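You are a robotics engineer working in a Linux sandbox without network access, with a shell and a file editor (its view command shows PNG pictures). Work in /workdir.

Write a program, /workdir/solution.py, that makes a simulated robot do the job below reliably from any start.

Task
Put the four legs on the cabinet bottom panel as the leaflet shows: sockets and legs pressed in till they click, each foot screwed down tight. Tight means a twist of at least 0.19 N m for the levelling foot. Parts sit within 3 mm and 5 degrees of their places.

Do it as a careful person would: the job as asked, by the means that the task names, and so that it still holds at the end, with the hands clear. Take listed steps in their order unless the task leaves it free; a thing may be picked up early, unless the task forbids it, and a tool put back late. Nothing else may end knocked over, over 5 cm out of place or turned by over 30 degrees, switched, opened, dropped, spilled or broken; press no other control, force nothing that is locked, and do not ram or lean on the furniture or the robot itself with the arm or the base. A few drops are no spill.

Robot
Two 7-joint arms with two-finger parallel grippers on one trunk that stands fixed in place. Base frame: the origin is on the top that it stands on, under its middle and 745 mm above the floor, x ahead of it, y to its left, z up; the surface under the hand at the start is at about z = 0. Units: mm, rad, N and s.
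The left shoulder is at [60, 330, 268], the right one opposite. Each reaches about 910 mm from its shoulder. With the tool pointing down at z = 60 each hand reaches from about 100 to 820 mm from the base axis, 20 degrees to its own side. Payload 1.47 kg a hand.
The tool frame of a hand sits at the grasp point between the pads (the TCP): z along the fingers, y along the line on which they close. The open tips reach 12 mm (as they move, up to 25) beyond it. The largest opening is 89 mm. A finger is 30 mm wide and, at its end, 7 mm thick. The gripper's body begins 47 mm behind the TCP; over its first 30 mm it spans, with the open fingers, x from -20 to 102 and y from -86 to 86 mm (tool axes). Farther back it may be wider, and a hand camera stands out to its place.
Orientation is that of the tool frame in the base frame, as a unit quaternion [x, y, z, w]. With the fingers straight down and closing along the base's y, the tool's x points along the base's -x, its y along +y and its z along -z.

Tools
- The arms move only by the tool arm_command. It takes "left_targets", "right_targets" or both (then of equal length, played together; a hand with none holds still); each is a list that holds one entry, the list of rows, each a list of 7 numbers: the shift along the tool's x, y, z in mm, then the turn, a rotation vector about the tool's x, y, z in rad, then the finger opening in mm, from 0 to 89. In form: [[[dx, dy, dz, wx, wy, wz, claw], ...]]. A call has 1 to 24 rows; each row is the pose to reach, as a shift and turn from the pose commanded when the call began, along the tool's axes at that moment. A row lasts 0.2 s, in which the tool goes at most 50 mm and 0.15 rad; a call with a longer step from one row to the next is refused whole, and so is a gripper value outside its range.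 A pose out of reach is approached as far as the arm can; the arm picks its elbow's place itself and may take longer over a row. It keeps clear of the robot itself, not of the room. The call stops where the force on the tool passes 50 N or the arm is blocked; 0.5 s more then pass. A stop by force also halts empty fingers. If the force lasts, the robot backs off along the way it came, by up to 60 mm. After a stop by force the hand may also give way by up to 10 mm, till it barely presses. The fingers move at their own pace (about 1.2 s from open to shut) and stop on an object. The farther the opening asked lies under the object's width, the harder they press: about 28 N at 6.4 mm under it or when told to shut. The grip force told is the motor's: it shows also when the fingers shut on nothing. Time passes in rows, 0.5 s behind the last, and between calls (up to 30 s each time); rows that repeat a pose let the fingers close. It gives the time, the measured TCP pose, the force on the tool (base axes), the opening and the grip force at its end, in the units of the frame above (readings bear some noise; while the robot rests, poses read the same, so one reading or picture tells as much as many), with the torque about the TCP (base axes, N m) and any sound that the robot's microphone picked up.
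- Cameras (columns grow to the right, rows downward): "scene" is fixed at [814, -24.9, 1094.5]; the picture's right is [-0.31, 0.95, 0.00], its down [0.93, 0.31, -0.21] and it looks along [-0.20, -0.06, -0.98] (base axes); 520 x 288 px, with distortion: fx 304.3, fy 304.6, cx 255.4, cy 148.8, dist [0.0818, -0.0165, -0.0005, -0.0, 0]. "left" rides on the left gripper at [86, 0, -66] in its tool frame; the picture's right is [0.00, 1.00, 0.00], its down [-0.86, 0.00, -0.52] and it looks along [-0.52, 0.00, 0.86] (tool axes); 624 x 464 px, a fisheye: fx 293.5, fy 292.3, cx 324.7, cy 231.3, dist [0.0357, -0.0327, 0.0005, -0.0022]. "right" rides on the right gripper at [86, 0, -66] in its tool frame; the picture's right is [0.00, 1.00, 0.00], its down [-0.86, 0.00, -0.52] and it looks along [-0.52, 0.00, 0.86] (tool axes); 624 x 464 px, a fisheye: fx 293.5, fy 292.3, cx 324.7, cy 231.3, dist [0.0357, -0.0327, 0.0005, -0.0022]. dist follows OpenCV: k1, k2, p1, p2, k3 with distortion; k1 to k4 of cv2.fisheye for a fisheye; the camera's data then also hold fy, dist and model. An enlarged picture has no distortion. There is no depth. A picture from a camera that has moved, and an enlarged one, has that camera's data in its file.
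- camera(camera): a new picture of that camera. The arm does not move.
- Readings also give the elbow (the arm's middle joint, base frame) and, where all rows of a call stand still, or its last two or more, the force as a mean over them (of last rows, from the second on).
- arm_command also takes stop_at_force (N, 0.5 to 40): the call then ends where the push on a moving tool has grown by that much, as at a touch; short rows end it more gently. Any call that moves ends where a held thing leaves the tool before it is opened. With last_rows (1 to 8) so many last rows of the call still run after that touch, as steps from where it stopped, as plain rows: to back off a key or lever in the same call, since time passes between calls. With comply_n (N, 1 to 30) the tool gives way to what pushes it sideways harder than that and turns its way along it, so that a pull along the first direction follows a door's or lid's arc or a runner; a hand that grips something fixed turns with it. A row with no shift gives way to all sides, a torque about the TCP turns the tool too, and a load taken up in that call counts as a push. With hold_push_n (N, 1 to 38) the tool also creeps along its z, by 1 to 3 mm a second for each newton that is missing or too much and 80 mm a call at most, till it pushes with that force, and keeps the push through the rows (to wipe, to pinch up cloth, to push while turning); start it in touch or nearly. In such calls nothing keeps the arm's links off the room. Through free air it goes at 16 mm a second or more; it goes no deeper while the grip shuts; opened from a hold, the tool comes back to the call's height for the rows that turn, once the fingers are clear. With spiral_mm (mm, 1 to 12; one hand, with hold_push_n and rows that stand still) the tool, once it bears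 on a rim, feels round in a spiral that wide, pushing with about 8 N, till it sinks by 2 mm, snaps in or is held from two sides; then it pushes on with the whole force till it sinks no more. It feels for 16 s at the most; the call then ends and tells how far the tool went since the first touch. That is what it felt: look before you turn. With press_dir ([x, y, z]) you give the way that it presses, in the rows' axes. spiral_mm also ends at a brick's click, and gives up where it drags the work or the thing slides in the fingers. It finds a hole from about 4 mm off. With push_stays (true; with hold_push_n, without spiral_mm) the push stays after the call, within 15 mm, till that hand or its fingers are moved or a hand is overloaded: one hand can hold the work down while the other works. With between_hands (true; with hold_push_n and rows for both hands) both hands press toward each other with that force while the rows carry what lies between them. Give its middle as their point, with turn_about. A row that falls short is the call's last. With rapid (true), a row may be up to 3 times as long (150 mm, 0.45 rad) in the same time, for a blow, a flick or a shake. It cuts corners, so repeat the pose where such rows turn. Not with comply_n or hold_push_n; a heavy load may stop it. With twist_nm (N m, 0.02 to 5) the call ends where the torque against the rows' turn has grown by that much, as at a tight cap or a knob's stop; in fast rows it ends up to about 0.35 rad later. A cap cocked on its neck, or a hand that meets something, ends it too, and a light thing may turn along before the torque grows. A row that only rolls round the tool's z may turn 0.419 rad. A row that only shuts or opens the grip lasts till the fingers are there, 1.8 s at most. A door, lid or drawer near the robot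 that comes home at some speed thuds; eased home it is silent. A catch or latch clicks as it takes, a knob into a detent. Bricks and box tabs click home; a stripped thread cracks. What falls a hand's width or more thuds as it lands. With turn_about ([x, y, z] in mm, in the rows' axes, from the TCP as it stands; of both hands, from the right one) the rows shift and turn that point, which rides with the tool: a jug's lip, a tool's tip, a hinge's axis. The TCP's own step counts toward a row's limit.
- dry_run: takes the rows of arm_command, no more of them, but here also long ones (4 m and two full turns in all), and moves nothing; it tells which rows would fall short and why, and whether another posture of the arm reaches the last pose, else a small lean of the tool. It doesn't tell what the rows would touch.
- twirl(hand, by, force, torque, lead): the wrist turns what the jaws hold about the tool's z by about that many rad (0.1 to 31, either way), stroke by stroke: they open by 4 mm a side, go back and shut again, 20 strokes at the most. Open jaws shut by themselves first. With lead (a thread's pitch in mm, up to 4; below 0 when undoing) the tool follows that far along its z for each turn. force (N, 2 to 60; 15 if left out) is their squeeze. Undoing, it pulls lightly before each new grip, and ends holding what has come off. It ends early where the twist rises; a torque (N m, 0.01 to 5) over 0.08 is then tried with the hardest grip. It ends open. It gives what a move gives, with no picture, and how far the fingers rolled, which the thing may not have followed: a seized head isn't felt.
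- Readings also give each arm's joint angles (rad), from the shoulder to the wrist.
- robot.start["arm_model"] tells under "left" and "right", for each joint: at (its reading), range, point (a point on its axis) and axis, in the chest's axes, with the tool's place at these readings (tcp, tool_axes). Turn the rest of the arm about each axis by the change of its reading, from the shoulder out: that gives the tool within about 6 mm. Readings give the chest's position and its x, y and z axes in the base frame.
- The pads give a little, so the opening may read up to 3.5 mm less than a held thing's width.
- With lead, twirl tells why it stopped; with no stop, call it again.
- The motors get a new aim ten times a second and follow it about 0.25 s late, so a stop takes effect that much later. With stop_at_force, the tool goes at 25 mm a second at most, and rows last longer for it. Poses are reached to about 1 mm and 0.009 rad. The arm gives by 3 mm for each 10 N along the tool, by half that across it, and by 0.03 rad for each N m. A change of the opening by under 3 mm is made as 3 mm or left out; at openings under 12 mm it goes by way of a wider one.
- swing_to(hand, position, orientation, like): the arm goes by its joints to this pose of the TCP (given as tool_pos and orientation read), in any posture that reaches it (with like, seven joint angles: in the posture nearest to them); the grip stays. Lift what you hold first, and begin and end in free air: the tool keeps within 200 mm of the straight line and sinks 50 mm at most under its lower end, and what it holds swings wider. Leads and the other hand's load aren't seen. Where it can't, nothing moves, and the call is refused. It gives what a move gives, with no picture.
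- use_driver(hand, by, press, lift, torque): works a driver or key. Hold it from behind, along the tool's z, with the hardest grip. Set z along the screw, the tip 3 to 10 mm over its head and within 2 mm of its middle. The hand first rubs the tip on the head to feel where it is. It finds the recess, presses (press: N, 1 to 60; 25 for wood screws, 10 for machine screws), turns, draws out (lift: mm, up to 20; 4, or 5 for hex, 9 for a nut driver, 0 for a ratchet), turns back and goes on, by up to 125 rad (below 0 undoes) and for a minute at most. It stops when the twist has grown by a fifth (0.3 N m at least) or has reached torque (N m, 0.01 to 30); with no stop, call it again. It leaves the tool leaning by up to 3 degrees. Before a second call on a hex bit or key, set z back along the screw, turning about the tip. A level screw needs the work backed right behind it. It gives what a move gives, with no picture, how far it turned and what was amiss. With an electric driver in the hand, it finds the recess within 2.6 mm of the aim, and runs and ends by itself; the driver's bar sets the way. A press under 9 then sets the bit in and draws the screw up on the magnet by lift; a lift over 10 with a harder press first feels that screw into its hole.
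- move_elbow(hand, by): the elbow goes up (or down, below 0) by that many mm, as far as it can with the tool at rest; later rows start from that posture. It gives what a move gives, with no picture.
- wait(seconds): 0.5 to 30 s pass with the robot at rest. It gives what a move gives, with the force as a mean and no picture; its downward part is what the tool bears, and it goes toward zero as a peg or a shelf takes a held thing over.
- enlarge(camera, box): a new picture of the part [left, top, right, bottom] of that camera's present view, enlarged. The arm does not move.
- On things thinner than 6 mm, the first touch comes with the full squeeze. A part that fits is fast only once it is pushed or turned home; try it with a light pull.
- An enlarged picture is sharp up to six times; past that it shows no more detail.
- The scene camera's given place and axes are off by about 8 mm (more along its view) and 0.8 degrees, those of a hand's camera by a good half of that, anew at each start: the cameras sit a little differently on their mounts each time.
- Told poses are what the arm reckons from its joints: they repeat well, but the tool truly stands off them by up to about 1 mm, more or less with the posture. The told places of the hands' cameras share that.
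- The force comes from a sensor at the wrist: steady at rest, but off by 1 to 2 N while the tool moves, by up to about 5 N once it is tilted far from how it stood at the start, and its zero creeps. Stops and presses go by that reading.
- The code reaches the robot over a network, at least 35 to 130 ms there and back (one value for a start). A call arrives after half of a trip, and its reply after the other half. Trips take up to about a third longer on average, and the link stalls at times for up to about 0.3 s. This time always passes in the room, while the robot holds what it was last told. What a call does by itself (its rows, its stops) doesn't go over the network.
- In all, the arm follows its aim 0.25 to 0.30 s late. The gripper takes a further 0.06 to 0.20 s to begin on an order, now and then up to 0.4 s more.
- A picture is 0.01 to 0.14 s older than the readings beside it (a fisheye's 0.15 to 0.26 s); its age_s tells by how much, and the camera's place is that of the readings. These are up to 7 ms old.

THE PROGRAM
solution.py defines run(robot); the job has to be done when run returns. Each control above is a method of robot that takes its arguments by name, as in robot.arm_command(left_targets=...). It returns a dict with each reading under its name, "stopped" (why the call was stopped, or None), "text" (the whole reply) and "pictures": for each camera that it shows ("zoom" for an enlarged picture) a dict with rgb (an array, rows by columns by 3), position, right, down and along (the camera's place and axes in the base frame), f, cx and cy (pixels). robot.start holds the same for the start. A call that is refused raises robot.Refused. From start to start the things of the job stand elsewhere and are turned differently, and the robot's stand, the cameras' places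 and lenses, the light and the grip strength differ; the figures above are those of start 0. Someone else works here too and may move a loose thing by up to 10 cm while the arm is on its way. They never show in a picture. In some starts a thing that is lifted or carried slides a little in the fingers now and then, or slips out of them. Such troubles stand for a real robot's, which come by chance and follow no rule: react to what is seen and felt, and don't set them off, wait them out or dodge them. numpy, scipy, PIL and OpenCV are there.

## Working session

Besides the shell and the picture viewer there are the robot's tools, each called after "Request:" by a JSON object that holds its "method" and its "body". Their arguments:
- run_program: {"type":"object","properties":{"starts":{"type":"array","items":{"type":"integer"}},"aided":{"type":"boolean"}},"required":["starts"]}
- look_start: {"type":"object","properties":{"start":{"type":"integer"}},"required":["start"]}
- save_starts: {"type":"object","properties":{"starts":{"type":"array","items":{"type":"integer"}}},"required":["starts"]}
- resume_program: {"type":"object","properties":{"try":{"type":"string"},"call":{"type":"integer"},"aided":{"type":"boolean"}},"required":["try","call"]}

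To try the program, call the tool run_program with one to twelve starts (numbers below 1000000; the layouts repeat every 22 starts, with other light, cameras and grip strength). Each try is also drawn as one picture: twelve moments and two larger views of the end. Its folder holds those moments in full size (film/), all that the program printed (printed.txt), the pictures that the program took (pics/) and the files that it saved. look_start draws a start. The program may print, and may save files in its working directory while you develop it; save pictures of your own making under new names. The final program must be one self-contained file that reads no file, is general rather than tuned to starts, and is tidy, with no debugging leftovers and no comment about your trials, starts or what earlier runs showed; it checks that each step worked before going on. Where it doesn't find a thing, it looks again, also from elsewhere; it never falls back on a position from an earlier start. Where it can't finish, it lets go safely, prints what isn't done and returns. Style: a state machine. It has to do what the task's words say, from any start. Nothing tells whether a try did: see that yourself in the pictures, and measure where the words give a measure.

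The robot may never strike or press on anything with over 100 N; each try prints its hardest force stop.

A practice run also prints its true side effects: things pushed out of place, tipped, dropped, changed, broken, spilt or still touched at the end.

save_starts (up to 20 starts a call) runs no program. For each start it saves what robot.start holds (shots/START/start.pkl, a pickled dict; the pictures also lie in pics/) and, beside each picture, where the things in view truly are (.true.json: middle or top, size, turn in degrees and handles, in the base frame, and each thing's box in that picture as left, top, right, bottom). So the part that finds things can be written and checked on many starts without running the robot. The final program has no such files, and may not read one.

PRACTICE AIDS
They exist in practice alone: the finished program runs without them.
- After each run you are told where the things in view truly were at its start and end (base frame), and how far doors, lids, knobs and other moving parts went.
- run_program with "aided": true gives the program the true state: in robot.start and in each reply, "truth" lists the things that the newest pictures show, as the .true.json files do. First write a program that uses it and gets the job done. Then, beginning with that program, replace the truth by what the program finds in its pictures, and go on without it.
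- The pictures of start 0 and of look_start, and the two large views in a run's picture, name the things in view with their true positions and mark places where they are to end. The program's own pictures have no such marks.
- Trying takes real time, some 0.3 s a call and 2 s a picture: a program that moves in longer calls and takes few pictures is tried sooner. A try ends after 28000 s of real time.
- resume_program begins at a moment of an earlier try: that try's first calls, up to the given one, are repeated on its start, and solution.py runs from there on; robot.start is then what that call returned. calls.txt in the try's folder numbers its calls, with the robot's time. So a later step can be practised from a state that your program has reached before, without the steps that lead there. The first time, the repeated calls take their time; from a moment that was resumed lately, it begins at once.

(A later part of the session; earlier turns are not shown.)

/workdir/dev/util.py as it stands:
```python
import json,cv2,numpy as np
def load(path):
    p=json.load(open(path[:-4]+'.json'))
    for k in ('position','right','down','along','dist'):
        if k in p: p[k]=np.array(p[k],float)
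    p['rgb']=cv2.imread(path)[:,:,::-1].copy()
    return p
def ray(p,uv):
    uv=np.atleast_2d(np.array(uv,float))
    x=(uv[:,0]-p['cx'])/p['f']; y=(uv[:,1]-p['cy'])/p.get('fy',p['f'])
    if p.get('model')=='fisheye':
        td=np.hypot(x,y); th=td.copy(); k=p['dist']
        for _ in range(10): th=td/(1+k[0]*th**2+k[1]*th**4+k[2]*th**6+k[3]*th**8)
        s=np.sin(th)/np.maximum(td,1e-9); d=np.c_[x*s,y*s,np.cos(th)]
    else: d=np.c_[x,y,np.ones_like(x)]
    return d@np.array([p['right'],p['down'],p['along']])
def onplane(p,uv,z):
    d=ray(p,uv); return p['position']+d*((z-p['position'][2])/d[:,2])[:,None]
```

View /tmp/m.png

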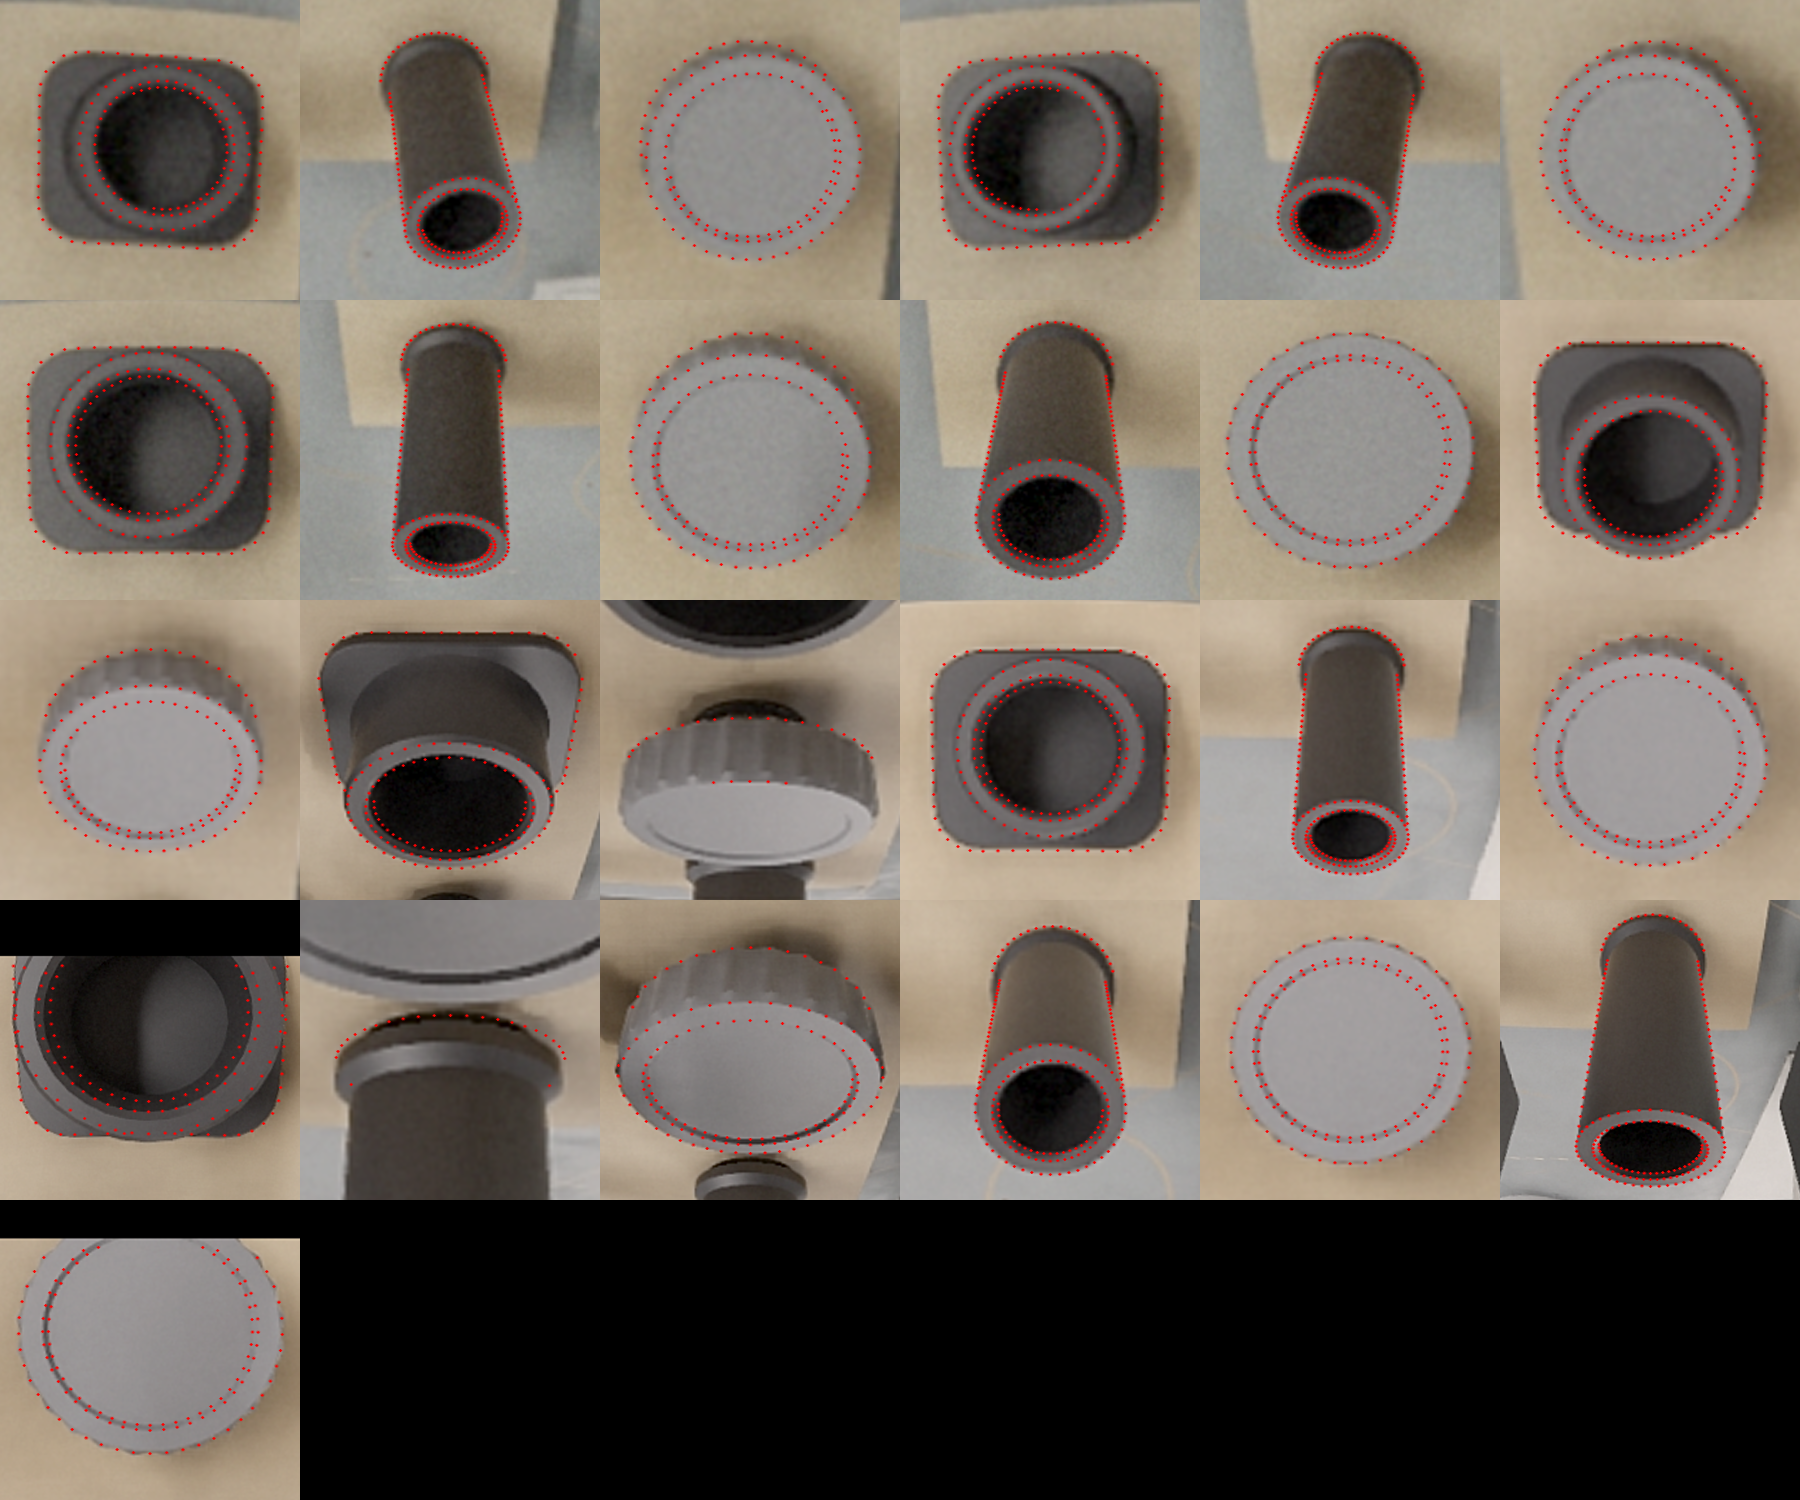

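```bash
cd /workdir; ls; ls runs | tail -40; cat src/10_head.py src/20_shapes.py
```

```text
dev
pics
runs
shots
solution.py
src
start0
003_start2
004_start2
005_start2
006_start2
007_start2
008_start0
008_start1
008_start5
009_start2
010_start2
011_start2
012_start2
013_start2
014_start2
015_start2
016_start2
017_start2
018_start2
019_start2
020_start2
021_start2
022_start2
023_start2
024_start2
025_start2
026_start2
027_start2
028_start2
029_start2
030_start2
031_start2
"""Fits four sockets, four legs and four levelling feet to a cabinet's bottom panel.

Lengths are in mm, angles in rad and forces in N. A pose of a thing is the array
[x, y, z, yaw, pitch, roll] of the middle of its top face in the base frame.
"""
from dataclasses import dataclass, field

import cv2
import numpy as np
from scipy import ndimage
from scipy.optimize import least_squares
from scipy.spatial.transform import Rotation

X, Y, Z, YAW, PITCH, ROLL = range(6)
UP = np.array([0.0, 0.0, 1.0])
TOOL_DOWN = np.diag([-1.0, 1.0, -1.0])


def turn(axis, angle):
    return Rotation.from_rotvec(np.asarray(axis, float) * angle).as_matrix()


def wrap(angle, period=2 * np.pi):
    return (angle + period / 2) % period - period / 2


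def pose_at(x, y, z, yaw=0.0):
    return np.array([x, y, z, yaw, 0.0, 0.0])


def axes_of(pose):
    return Rotation.from_euler("ZYX", pose[3:]).as_matrix()


def spot_on(pose, x, y, z):
    """The upright pose at (x, y) in the axes of a board and at height z."""
    spot = pose[:3] + axes_of(pose) @ [x, y, 0.0]
    return pose_at(spot[X], spot[Y], z, pose[YAW])


def apart(a, b):
    return float(np.hypot(a[X] - b[X], a[Y] - b[Y]))


# ---------------------------------------------------------------- shapes

BRIGHTER, DARKER, EITHER = 1, -1, 0   # how the picture changes outward across an edge
NEAR, FAR, ALL = 1, -1, 0             # on which side of a thing an edge shows


def edge_rows(points, outward, tangent, change, side=ALL, weight=1.0):
    """One row for each point of an edge: place, outward, tangent, change, side, weight."""
    count = len(points)
    return np.c_[points, np.broadcast_to(outward, (count, 3)), np.broadcast_to(tangent, (count, 3)),
                 np.tile([change, side, weight], (count, 1))]


def ring(radius, z, change, side=ALL, weight=1.0, x=0.0, y=0.0, count=48):
    angles = np.arange(count) * 2 * np.pi / count
    outward = np.c_[np.cos(angles), np.sin(angles), np.zeros(count)]
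    return edge_rows(radius * outward + [x, y, z], outward, np.cross(UP, outward), change, side, weight)


def border(half_x, half_y, z, change, side=ALL, corner=0.0, count=16):
    """The outline of a rectangle with rounded corners."""
    points, outward = [], []
    half = np.array([half_x, half_y, 0.0])
    for quarter in range(4):
        normal = turn(UP, quarter * np.pi / 2)[:, 0]
        along = np.cross(UP, normal)
        straight = abs(along @ half) - corner
        for share in np.linspace(-0.94, 0.94, count):
            points.append(normal * half + along * share * straight)
            outward.append(normal)
        for angle in np.linspace(0.2, 1.37, 5 if corner else 0):
            slant = np.cos(angle) * normal + np.sin(angle) * along
            points.append((normal + along) * (half - corner) + corner * slant)
            outward.append(slant)
    return edge_rows(np.array(points) + z * UP, outward, np.cross(UP, outward), change, side)


@dataclass
class Shape:
    """The edges of a thing, and the round bodies (radius, low z, high z) that can hide them."""
    parts: list
    bodies: tuple = ()
    flank: int = None
    channel: str = "light"

    def edges(self, eye):
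        """The rows of the edges that an eye at this place in the shape's axes sees."""
        rows = np.vstack(self.parts + self.flanks(eye))
        points, sight = rows[:, :3], eye - rows[:, :3]
        seen = np.sign(np.sum(rows[:, 3:6] * sight, 1)) * rows[:, 10] >= 0
        rise = np.where(np.abs(sight[:, 2]) < 1e-6, 1e-6, sight[:, 2])
        nearest = -np.sum(points[:, :2] * sight[:, :2], 1) / np.sum(sight[:, :2] ** 2 + 1e-9, 1)
        for radius, low, high in self.bodies:
            enter, leave = np.sort([(low - points[:, 2]) / rise, (high - points[:, 2]) / rise], 0)
            enter = np.maximum(enter, 0.0)
            passing = points[:, :2] + sight[:, :2] * np.clip(nearest, enter, leave)[:, None]
            seen &= (leave <= enter) | (np.linalg.norm(passing, axis=1) > radius - 0.3)
        return rows[seen]

    def flanks(self, eye):
        """The lines along which the round bodies stand out from their background."""
        lines = []
        for radius, low, high in self.bodies if self.flank is not None else ():
            distance = np.hypot(eye[0], eye[1])
            if distance < 2 * radius or high - low < 8:
                continue
            heights = np.arange(low + 2, high, 3.0)
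            for sign in (1, -1):
                angle = np.arctan2(eye[1], eye[0]) + sign * np.arccos(radius / distance)
                outward = np.array([np.cos(angle), np.sin(angle), 0.0])
                lines.append(edge_rows(radius * outward + np.outer(heights, UP), outward, UP, self.flank))
        return lines


PANEL_TOP, PANEL_HALF = 18.0, (132.0, 230.0)
HOLDER_TOP, HOLDER_HALF = 22.0, (135.0, 90.0)
CORNER_X, CORNER_Y, PIN_Y, HOLE_RADIUS = 80.0, 170.0, 16.0, 4.8
SLOT_Y = 46.0

PANEL = Shape([border(*PANEL_HALF, 0, DARKER, count=30)])
HOLDER = Shape([border(*HOLDER_HALF, 0, DARKER, FAR), border(*HOLDER_HALF, -HOLDER_TOP, DARKER, NEAR)],
               channel="wood")
BARE_PANEL = Shape([border(*PANEL_HALF, 0, DARKER, FAR, count=30)]
                   + [ring(HOLE_RADIUS, 0, BRIGHTER, x=x, y=y + pin, count=16) for x in (-CORNER_X, CORNER_X)
                      for y in (-CORNER_Y, CORNER_Y) for pin in (-PIN_Y, PIN_Y)])
HOLE_PAIR = Shape([ring(HOLE_RADIUS, 0, BRIGHTER, y=y, count=24) for y in (-PIN_Y, PIN_Y)])
SOCKET = Shape([ring(17.0, 0, BRIGHTER, weight=0.6), ring(15.5, -1.5, BRIGHTER, FAR, 0.6),
                ring(20.7, 0, DARKER, weight=0.5),
                border(26, 29, -23, BRIGHTER, FAR, 11, 10), border(26, 29, -28, BRIGHTER, NEAR, 11, 10)],
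               bodies=((21.5, -23, -2),))
LEG = Shape([ring(17.5, 0, EITHER, weight=1.5), ring(13.5, 0, BRIGHTER, weight=0.6),
             ring(12.25, -1.25, BRIGHTER, FAR, 0.6), ring(20.5, -85, BRIGHTER, NEAR, 0.7)],
            bodies=((17.5, -82, -2), (20.5, -85, -82)), flank=BRIGHTER)
FOOT = Shape([ring(22.0, 0, BRIGHTER), ring(21.0, -1, DARKER, FAR), ring(26.6, 0, EITHER, NEAR, 0.7),
              ring(27.2, -0.5, EITHER, FAR, 0.7), ring(27.3, -14, EITHER, NEAR, 0.5)],
             bodies=((27.0, -14, -2),))
```

```bash
cd /workdir; cat src/30_vision.py; cat dev/vt.py; cat dev/base.py; cat dev/t_head.py
```

```text
# ---------------------------------------------------------------- seeing

CAMERA_IN_TOOL = np.array([86.0, 0.0, -66.0])
CAMERA_AXES_IN_TOOL = np.array([[0.0, 1.0, 0.0], [-0.8562, 0.0, -0.5167], [-0.5167, 0.0, 0.8562]])


class View:
    """A picture of a hand camera. mount is that camera's shift and turn off its told place."""

    def __init__(self, picture, mount, gap):
        u, _, vt = np.linalg.svd(np.array([picture["right"], picture["down"], picture["along"]], float))
        self.told_axes, self.told_origin = u @ vt, np.array(picture["position"], float)
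        self.focal = np.array([picture["f"], picture["fy"]])
        self.centre = np.array([picture["cx"], picture["cy"]])
        self.dist = np.array(picture["dist"], float)
        self.gap = gap
        self.set_mount(mount)
        self.rgb = np.asarray(picture["rgb"], np.float32)
        soft = cv2.GaussianBlur(self.rgb, (0, 0), 0.7)
        soft /= np.percentile(soft, 90)
        self.channels = {"light": soft.mean(2), "wood": soft[..., 0] - soft[..., 2],
                         "glow": cv2.GaussianBlur(soft.mean(2), (0, 0), 1.5) + 0.12}

    def set_mount(self, mount):
        self.origin = self.told_origin + mount[:3] @ self.told_axes
        self.axes = Rotation.from_rotvec(mount[3:]).as_matrix().T @ self.told_axes

    def project(self, points):
        ahead = (points - self.origin) @ self.axes.T
        off_axis = np.hypot(ahead[..., 0], ahead[..., 1]) + 1e-9
        angle = np.arctan2(off_axis, ahead[..., 2])
        bent = angle * np.polyval([*self.dist[::-1], 1.0], angle ** 2)
        return self.centre + self.focal * ahead[..., :2] * (bent / off_axis)[..., None]

    def shows(self, points):
        """Which points lie in the picture, and neither behind a finger nor behind the gripper's body."""
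        pixels = self.project(points)
        inside = (np.linalg.norm(pixels - self.centre, axis=-1) < 300) & (pixels[..., 1] > 4) & (pixels[..., 1] < 410)
        to_tool = CAMERA_AXES_IN_TOOL.T @ self.told_axes
        eye = CAMERA_IN_TOOL + to_tool @ (self.origin - self.told_origin)
        sight = (points - self.origin) @ to_tool.T + 1e-9
        for side in (1, -1):
            box = np.array([[-17, side * (self.gap / 2 - 0.5), -47], [17, side * (self.gap / 2 + 30), 26]])
            cuts = np.sort([(box[0] - eye) / sight, (box[1] - eye) / sight], 0)
            inside &= cuts[0].max(-1) > np.minimum(cuts[1].min(-1), 1.0)
        return inside

    def sample(self, channel, pixels, order=1):
        return ndimage.map_coordinates(self.channels[channel], [pixels[..., 1], pixels[..., 0]],
                                       order=order, mode="nearest")

    def outline(self, shape, pose):
        """The shape's edges in view: their rows, places in the base frame and normals in the picture."""
        axes = axes_of(pose)
        rows = shape.edges(axes.T @ (self.origin - pose[:3]))
        points = pose[:3] + rows[:, :3] @ axes.T
        shown = self.shows(points)
        rows, points = rows[shown], points[shown]
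        pixels = self.project(points)
        along = self.project(points + 0.1 * rows[:, 6:9] @ axes.T) - pixels
        across = self.project(points + 0.1 * rows[:, 3:6] @ axes.T) - pixels
        normals = along[:, ::-1] * [1, -1] / (np.linalg.norm(along, axis=1)[:, None] + 1e-12)
        normals *= np.where(np.sum(normals * across, 1) < 0, -1, 1)[:, None]
        return rows, points, normals, shown.mean()


FAINT_EDGE = 0.012   # the least change a pixel that counts as an edge


@dataclass
class Match:
    pose: np.ndarray
    share: float   # of the outline that lies on edges of the picture


def search(view, shape, pose, span, step=1.0, rises=(0.0,)):
    """The shift of a pose, within span and by one of the rises, at which the outline shows most clearly."""
    rows, points, normals, _ = view.outline(shape, pose)
    if len(rows) < 12:
        return pose
    steps = np.arange(-span, span + 0.1, step)
    shifts = np.array([[dx, dy, dz] for dx in steps for dy in steps for dz in rises])
    pixels = view.project(points + shifts[:, None])
    slope = view.sample(shape.channel, pixels + normals) - view.sample(shape.channel, pixels - normals)
    slope = np.where(rows[:, 9] == EITHER, np.abs(slope), slope * rows[:, 9]) / view.sample("glow", pixels)
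    score = (slope / (np.abs(slope) + 0.1)) @ rows[:, 11]
    return pose + np.r_[shifts[score.argmax()], 0, 0, 0]


def nearest_edges(view, channel, pixels, normals, change, reach):
    """How far along each normal the picture's nearest clear edge lies, and how strong it is."""
    offsets = np.arange(-reach - 1.0, reach + 1.01, 0.25)
    profile = view.sample(channel, pixels[:, None] + normals[:, None] * offsets[:, None], order=3)
    slope = np.gradient(profile, 0.25, axis=1) / view.sample("glow", pixels)[:, None]
    slope = np.where(change[:, None] == EITHER, np.abs(slope), slope * change[:, None])
    left, middle, right = slope[:, :-2], slope[:, 1:-1], slope[:, 2:]
    peaks = np.where((middle >= left) & (middle > right) & (middle > 0), middle, 0.0)
    best = (np.sqrt(peaks) * np.exp(-0.5 * (offsets[1:-1] / (0.7 * reach)) ** 2)).argmax(1)
    pick = np.arange(len(best)), best
    bend = np.minimum(left[pick] - 2 * middle[pick] + right[pick], -1e-9)
    return offsets[1:-1][best] + np.clip(0.125 * (left[pick] - right[pick]) / bend, -0.2, 0.2), peaks[pick]


class Trace:
    """The picture's edges that lie nearest to a shape's outline."""

    def __init__(self, view, shape, pose, reach):
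        rows, points, self.normals, in_view = view.outline(shape, pose)
        self.view, self.points, self.weights = view, rows[:, :3], rows[:, 11]
        self.usable = len(rows) >= 12 and in_view > 0.3
        if self.usable:
            pixels = view.project(points)
            offsets, self.strength = nearest_edges(view, shape.channel, pixels, self.normals, rows[:, 9], reach)
            self.found = pixels + self.normals * offsets[:, None]
            self.trust = self.weights * np.clip(self.strength / (3 * FAINT_EDGE) - 0.2, 0, 1)

    def misses(self, pose):
        pixels = self.view.project(pose[:3] + self.points @ axes_of(pose).T)
        return np.sum((pixels - self.found) * self.normals, 1)

    def share(self, pose):
        on_edge = (np.abs(self.misses(pose)) < 0.8) & (self.strength > FAINT_EDGE)
        return float(on_edge @ self.weights / self.weights.sum())


def fit(view, shape, pose, free=(X, Y), reaches=(2.5, 1.5, 1.5)):
    """Moves the free parts of a pose till the shape's outline lies on the picture's edges."""
    units = np.diag([1, 1, 1, 0.02, 0.02, 0.02])[list(free)]
    for reach in reaches:
        trace = Trace(view, shape, pose, reach)
        if not trace.usable:
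            return Match(pose, 0.0)
        slopes = np.array([trace.misses(pose + 0.01 * unit) - trace.misses(pose) for unit in units]) / 0.01
        for _ in range(6):
            misses = trace.misses(pose)
            weighted = slopes * trace.trust / (1 + (misses / (0.3 * reach)) ** 2)
            pose = pose - np.linalg.solve(weighted @ slopes.T + 0.05 * np.eye(len(units)), weighted @ misses) @ units
    return Match(pose, trace.share(pose))


def locate(view, shape, pose, span, free=(X, Y)):
    return fit(view, shape, search(view, shape, pose, span), free)


TABLE_X, TABLE_Y, MAP_STEP = (170.0, 830.0), (-800.0, 700.0), 3.0


def fit_board(view, shape, rough):
    near = search(view, shape, rough, 21, 1.5, (-12, -8, -4, 0, 4, 8, 12))
    return fit(view, shape, near, (X, Y, Z, YAW), (6, 4, 2.5, 2))


def find_boards(view, shape, half, top):
    """The places, best first, where a rectangular board stands out from the table."""
    xs, ys = np.arange(*TABLE_X, MAP_STEP), np.arange(*TABLE_Y, MAP_STEP)
    ground = np.stack([*np.meshgrid(xs, ys, indexing="ij"), np.full((len(xs), len(ys)), top)], -1)
    shown = view.shows(ground).astype(np.float32)
    plan = view.sample(shape.channel, view.project(ground)).astype(np.float32) * shown
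    reach = np.ceil((np.hypot(*half) + 20) / MAP_STEP)
    grid = np.stack(np.meshgrid(*[np.arange(-reach, reach + 1) * MAP_STEP] * 2, indexing="ij"), -1)
    best, best_yaw = np.full(plan.shape, -np.inf), np.zeros(plan.shape)
    for yaw in np.radians(np.arange(-45, 46, 3)):
        beyond = (np.abs(grid @ turn(UP, yaw)[:2, :2]) - half).max(-1)
        means = []
        for band in ((beyond > -15) & (beyond < 0), (beyond > 0) & (beyond < 15)):
            kernel = (band / band.sum()).astype(np.float32)
            cover = cv2.filter2D(shown, -1, kernel, borderType=cv2.BORDER_CONSTANT)
            means.append(cv2.filter2D(plan, -1, kernel, borderType=cv2.BORDER_CONSTANT) / (cover + 1e-3))
        score = np.where(cover > 0.6, (means[0] - means[1]) * np.sqrt(np.abs(cover)), -np.inf)
        best_yaw[score > best] = yaw
        best = np.maximum(best, score)
    matches = []
    for _ in range(3):
        i, j = np.unravel_index(best.argmax(), best.shape)
        if best[i, j] < 0.03:
            break
        matches.append(fit_board(view, shape, pose_at(xs[i], ys[j], top, best_yaw[i, j])))
        best[np.hypot(ground[..., 0] - xs[i], ground[..., 1] - ys[j]) < 120] = -np.inf
    return sorted(matches, key=lambda match: -match.share)


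def calibrate(views, rough):
    """The camera's mount and the panel's pose that explain the bare panel in all views, or None."""
    traces = []
    for view in views:
        match = fit(view, BARE_PANEL, fit_board(view, BARE_PANEL, rough).pose, range(6))
        if match.share > 0.75:
            traces.append(Trace(view, BARE_PANEL, match.pose, 1.5))
    if len(traces) < 4:
        return None
    usual = np.array([4, 4, 6, 0.008, 0.008, 0.008])

    def misses(guess):
        panel = pose_at(*guess[6:8], PANEL_TOP, guess[8])
        for trace in traces:
            trace.view.set_mount(guess[:6])
        return np.concatenate([guess[:6] / usual] + [trace.misses(panel) * np.sqrt(trace.trust) for trace in traces])

    result = least_squares(misses, np.r_[np.zeros(6), rough[[X, Y, YAW]]], x_scale=np.r_[usual, 4, 4, 0.01],
                           loss="soft_l1", f_scale=0.3)
    if np.percentile(np.abs(misses(result.x)), 75) > 0.8:
        return None
    return result.x[:6], pose_at(*result.x[6:8], PANEL_TOP, result.x[8])


import sys,glob,json,pickle,time; sys.path.insert(0,'/workdir/dev')
from util import load
exec(''.join(open(f).read() for f in sorted(glob.glob('/workdir/src/[123]*.py'))))
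np.set_printoptions(precision=2,suppress=True,linewidth=200)
def truth(f):
    t=json.load(open(f[:-4]+'.true.json'))
    return t if isinstance(t,list) else t.get('things',t)
def draw(view,items,box=None,k=1):
    im=view.rgb.astype(np.uint8)[:,:,::-1].copy()
    im=cv2.resize(im,None,fx=k,fy=k,interpolation=cv2.INTER_CUBIC)
    for shape,pose in items:
        rows,pts,nr,_=view.outline(shape,pose)
        for u in view.project(pts): cv2.circle(im,tuple(np.round(((u+.5)*k-.5)*16).astype(int)),12,(0,0,255),-1,cv2.LINE_AA,4)
    return im
def crop(view,shape,pose,size=360,gam=.7):
    rows,pts,nr,_=view.outline(shape,pose)
    if len(pts)==0: return np.zeros((size,size,3),np.uint8)
    u=view.project(pts); c=(u.min(0)+u.max(0))/2; w=np.ptp(u,axis=0).max()*.5+10; k=size/2/w
    M=np.array([[k,0,size/2-k*c[0]],[0,k,size/2-k*c[1]]])
    im=cv2.warpAffine((255*(view.rgb/255)**gam).astype(np.uint8)[:,:,::-1],M,(size,size),flags=cv2.INTER_CUBIC)
    for p in u: cv2.circle(im,tuple(np.round((M@[*p,1])*16).astype(int)),14,(0,0,255),-1,cv2.LINE_AA,4)
    return im
def sheet(ims,cols,out='/tmp/m.png'):
    while len(ims)%cols: ims.append(np.zeros_like(ims[0]))
    cv2.imwrite(out,np.vstack([np.hstack(ims[i:i+cols]) for i in range(0,len(ims),cols)]))
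import numpy as np, cv2, time
from scipy.spatial.transform import Rotation as Rot

DOWN = np.array([[-1.,0,0],[0,1,0],[0,0,-1]])
def Rz(a): return Rot.from_rotvec([0,0,a]).as_matrix()
def Ry(a): return Rot.from_rotvec([0,a,0]).as_matrix()
def Rx(a): return Rot.from_rotvec([a,0,0]).as_matrix()

class Bot:
    def __init__(s, robot):
        s.r = robot; s.last = robot.start
        s.claw = {'left':89.,'right':89.}
        s.cmd={h:s.meas(h) for h in s.claw}
    def sync(s,h): s.cmd[h]=s.meas(h)
    def pose(s,h): return s.cmd[h]
    def upd(s, r):
        if 'left_tool_pos' in r: s.last = r
        return r
    def meas(s,h):
        return np.array(s.last[h+'_tool_pos'],float), Rot.from_quat(s.last[h+'_orientation']).as_matrix()
    def go(s,h,p,R=None,claw=None,step=40.,astep=0.12,hold=0,**kw):
        p0,R0 = s.pose(h)
        if R is None: R=R0
        if claw is not None: s.claw[h]=claw
        d = R0.T@(np.array(p,float)-p0); w = Rot.from_matrix(R0.T@R).as_rotvec()
        n = max(1,int(np.ceil(max(np.linalg.norm(d)/step,np.linalg.norm(w)/astep))))
        if n+hold>24:
            f=20/n
            r=s.go(h,p0+(np.array(p)-p0)*f,R0@Rot.from_rotvec(w*f).as_matrix(),None,step,astep,0,**kw)
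            if r['stopped']: return r
            return s.go(h,p,R,None,step,astep,hold,**kw)
        rows=[[*map(float,d*min(i,n)/n),*map(float,w*min(i,n)/n),float(s.claw[h])] for i in range(1,n+1+hold)]
        r=s.upd(s.r.arm_command(**{h+'_targets':[rows]},**kw))
        s.cmd[h]=(np.array(p,float),R)
        if r['stopped'] or 'hold_push_n' in kw: s.cmd[h]=(s.meas(h)[0],R)
        return r
def show(r,tag=''):
    print('---',tag); print(r['text'])
def proj(p,P):
    d=np.array(P,float)-p['position']; x,y,z=d@p['right'],d@p['down'],d@p['along']
    if p.get('model')=='fisheye':
        r=np.hypot(x,y); th=np.arctan2(r,z); k=p['dist']; td=th*(1+k[0]*th**2+k[1]*th**4+k[2]*th**6+k[3]*th**8)
        return np.array([p['cx']+p['f']*td*x/r,p['cy']+p['fy']*td*y/r])
    return np.array([p['cx']+p['f']*x/z,p['cy']+p['f']*y/z])
KNOWN=('time_s','left_','right_','chest')
def brief(r,h,tag):
    extra=[l for l in r['text'].split('\n') if not l.startswith(KNOWN) and 'joints allow' not in l]
    print(tag,r['time_s'],r[h+'_tool_pos'],'F',r[h+'_force'],'T',r[h+'_wrist_torque'],'gap',r[h+'_finger_gap'],r[h+'_gripper_force'],r['stopped'],extra)
def zoom(robot,cam,p,P,w):
    u=proj(p,P)
    return robot.enlarge(camera=cam,box=[int(max(0,u[0]-w)),int(max(0,u[1]-w)),int(min(623,u[0]+w)),int(min(463,u[1]+w))])
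def mv(b,h,p,R=None,**kw):
    for i in range(3):
        r=b.go(h,p,R,**kw)
        m,Rm=b.meas(h)
        if r['stopped'] or (np.linalg.norm(m-p)<1.6 and np.linalg.norm(Rot.from_matrix(Rm@b.pose(h)[1].T).as_rotvec())<0.012): return r
        print('   resync',m-p)
        R=b.pose(h)[1]; b.sync(h)
    return r
def run(robot):
    b=Bot(robot); h='left'; b.claw[h]=0
    T=(565.7,94.3)
    def tr():
        r=robot.camera(camera='right')
        print('   TRUE',[(t['name'][-4:],t['centre'],t['yaw'],t['tilt']) for t in r['truth'] if np.hypot(t['centre'][0]-T[0],t['centre'][1]-T[1])<40], r.get('heard'))
    def rows(l,tag,d=(0,0,0),**kw):
        r=b.upd(robot.arm_command(left_targets=[[[*map(float,np.round(d,1)),0,0,float(a),float(c)] for a,c in l]],**kw))
        print(tag,r['time_s'],r[h+'_tool_pos'],'F',r[h+'_force'],'T',r[h+'_wrist_torque'],r[h+'_finger_gap'],'j7',r['left_joint angles'][6],(r['stopped'] or '')[:50],r.get('heard'))
        return r
    def raw(l,tag,**kw):
        r=b.upd(robot.arm_command(left_targets=[[[*map(float,x)] for x in l]],**kw))
        print(tag,r['time_s'],r[h+'_tool_pos'],'F',r[h+'_force'],'T',r[h+'_wrist_torque'],r[h+'_finger_gap'],'j7',r['left_joint angles'][6],(r['stopped'] or '')[:50],r.get('heard'))
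        return r
```

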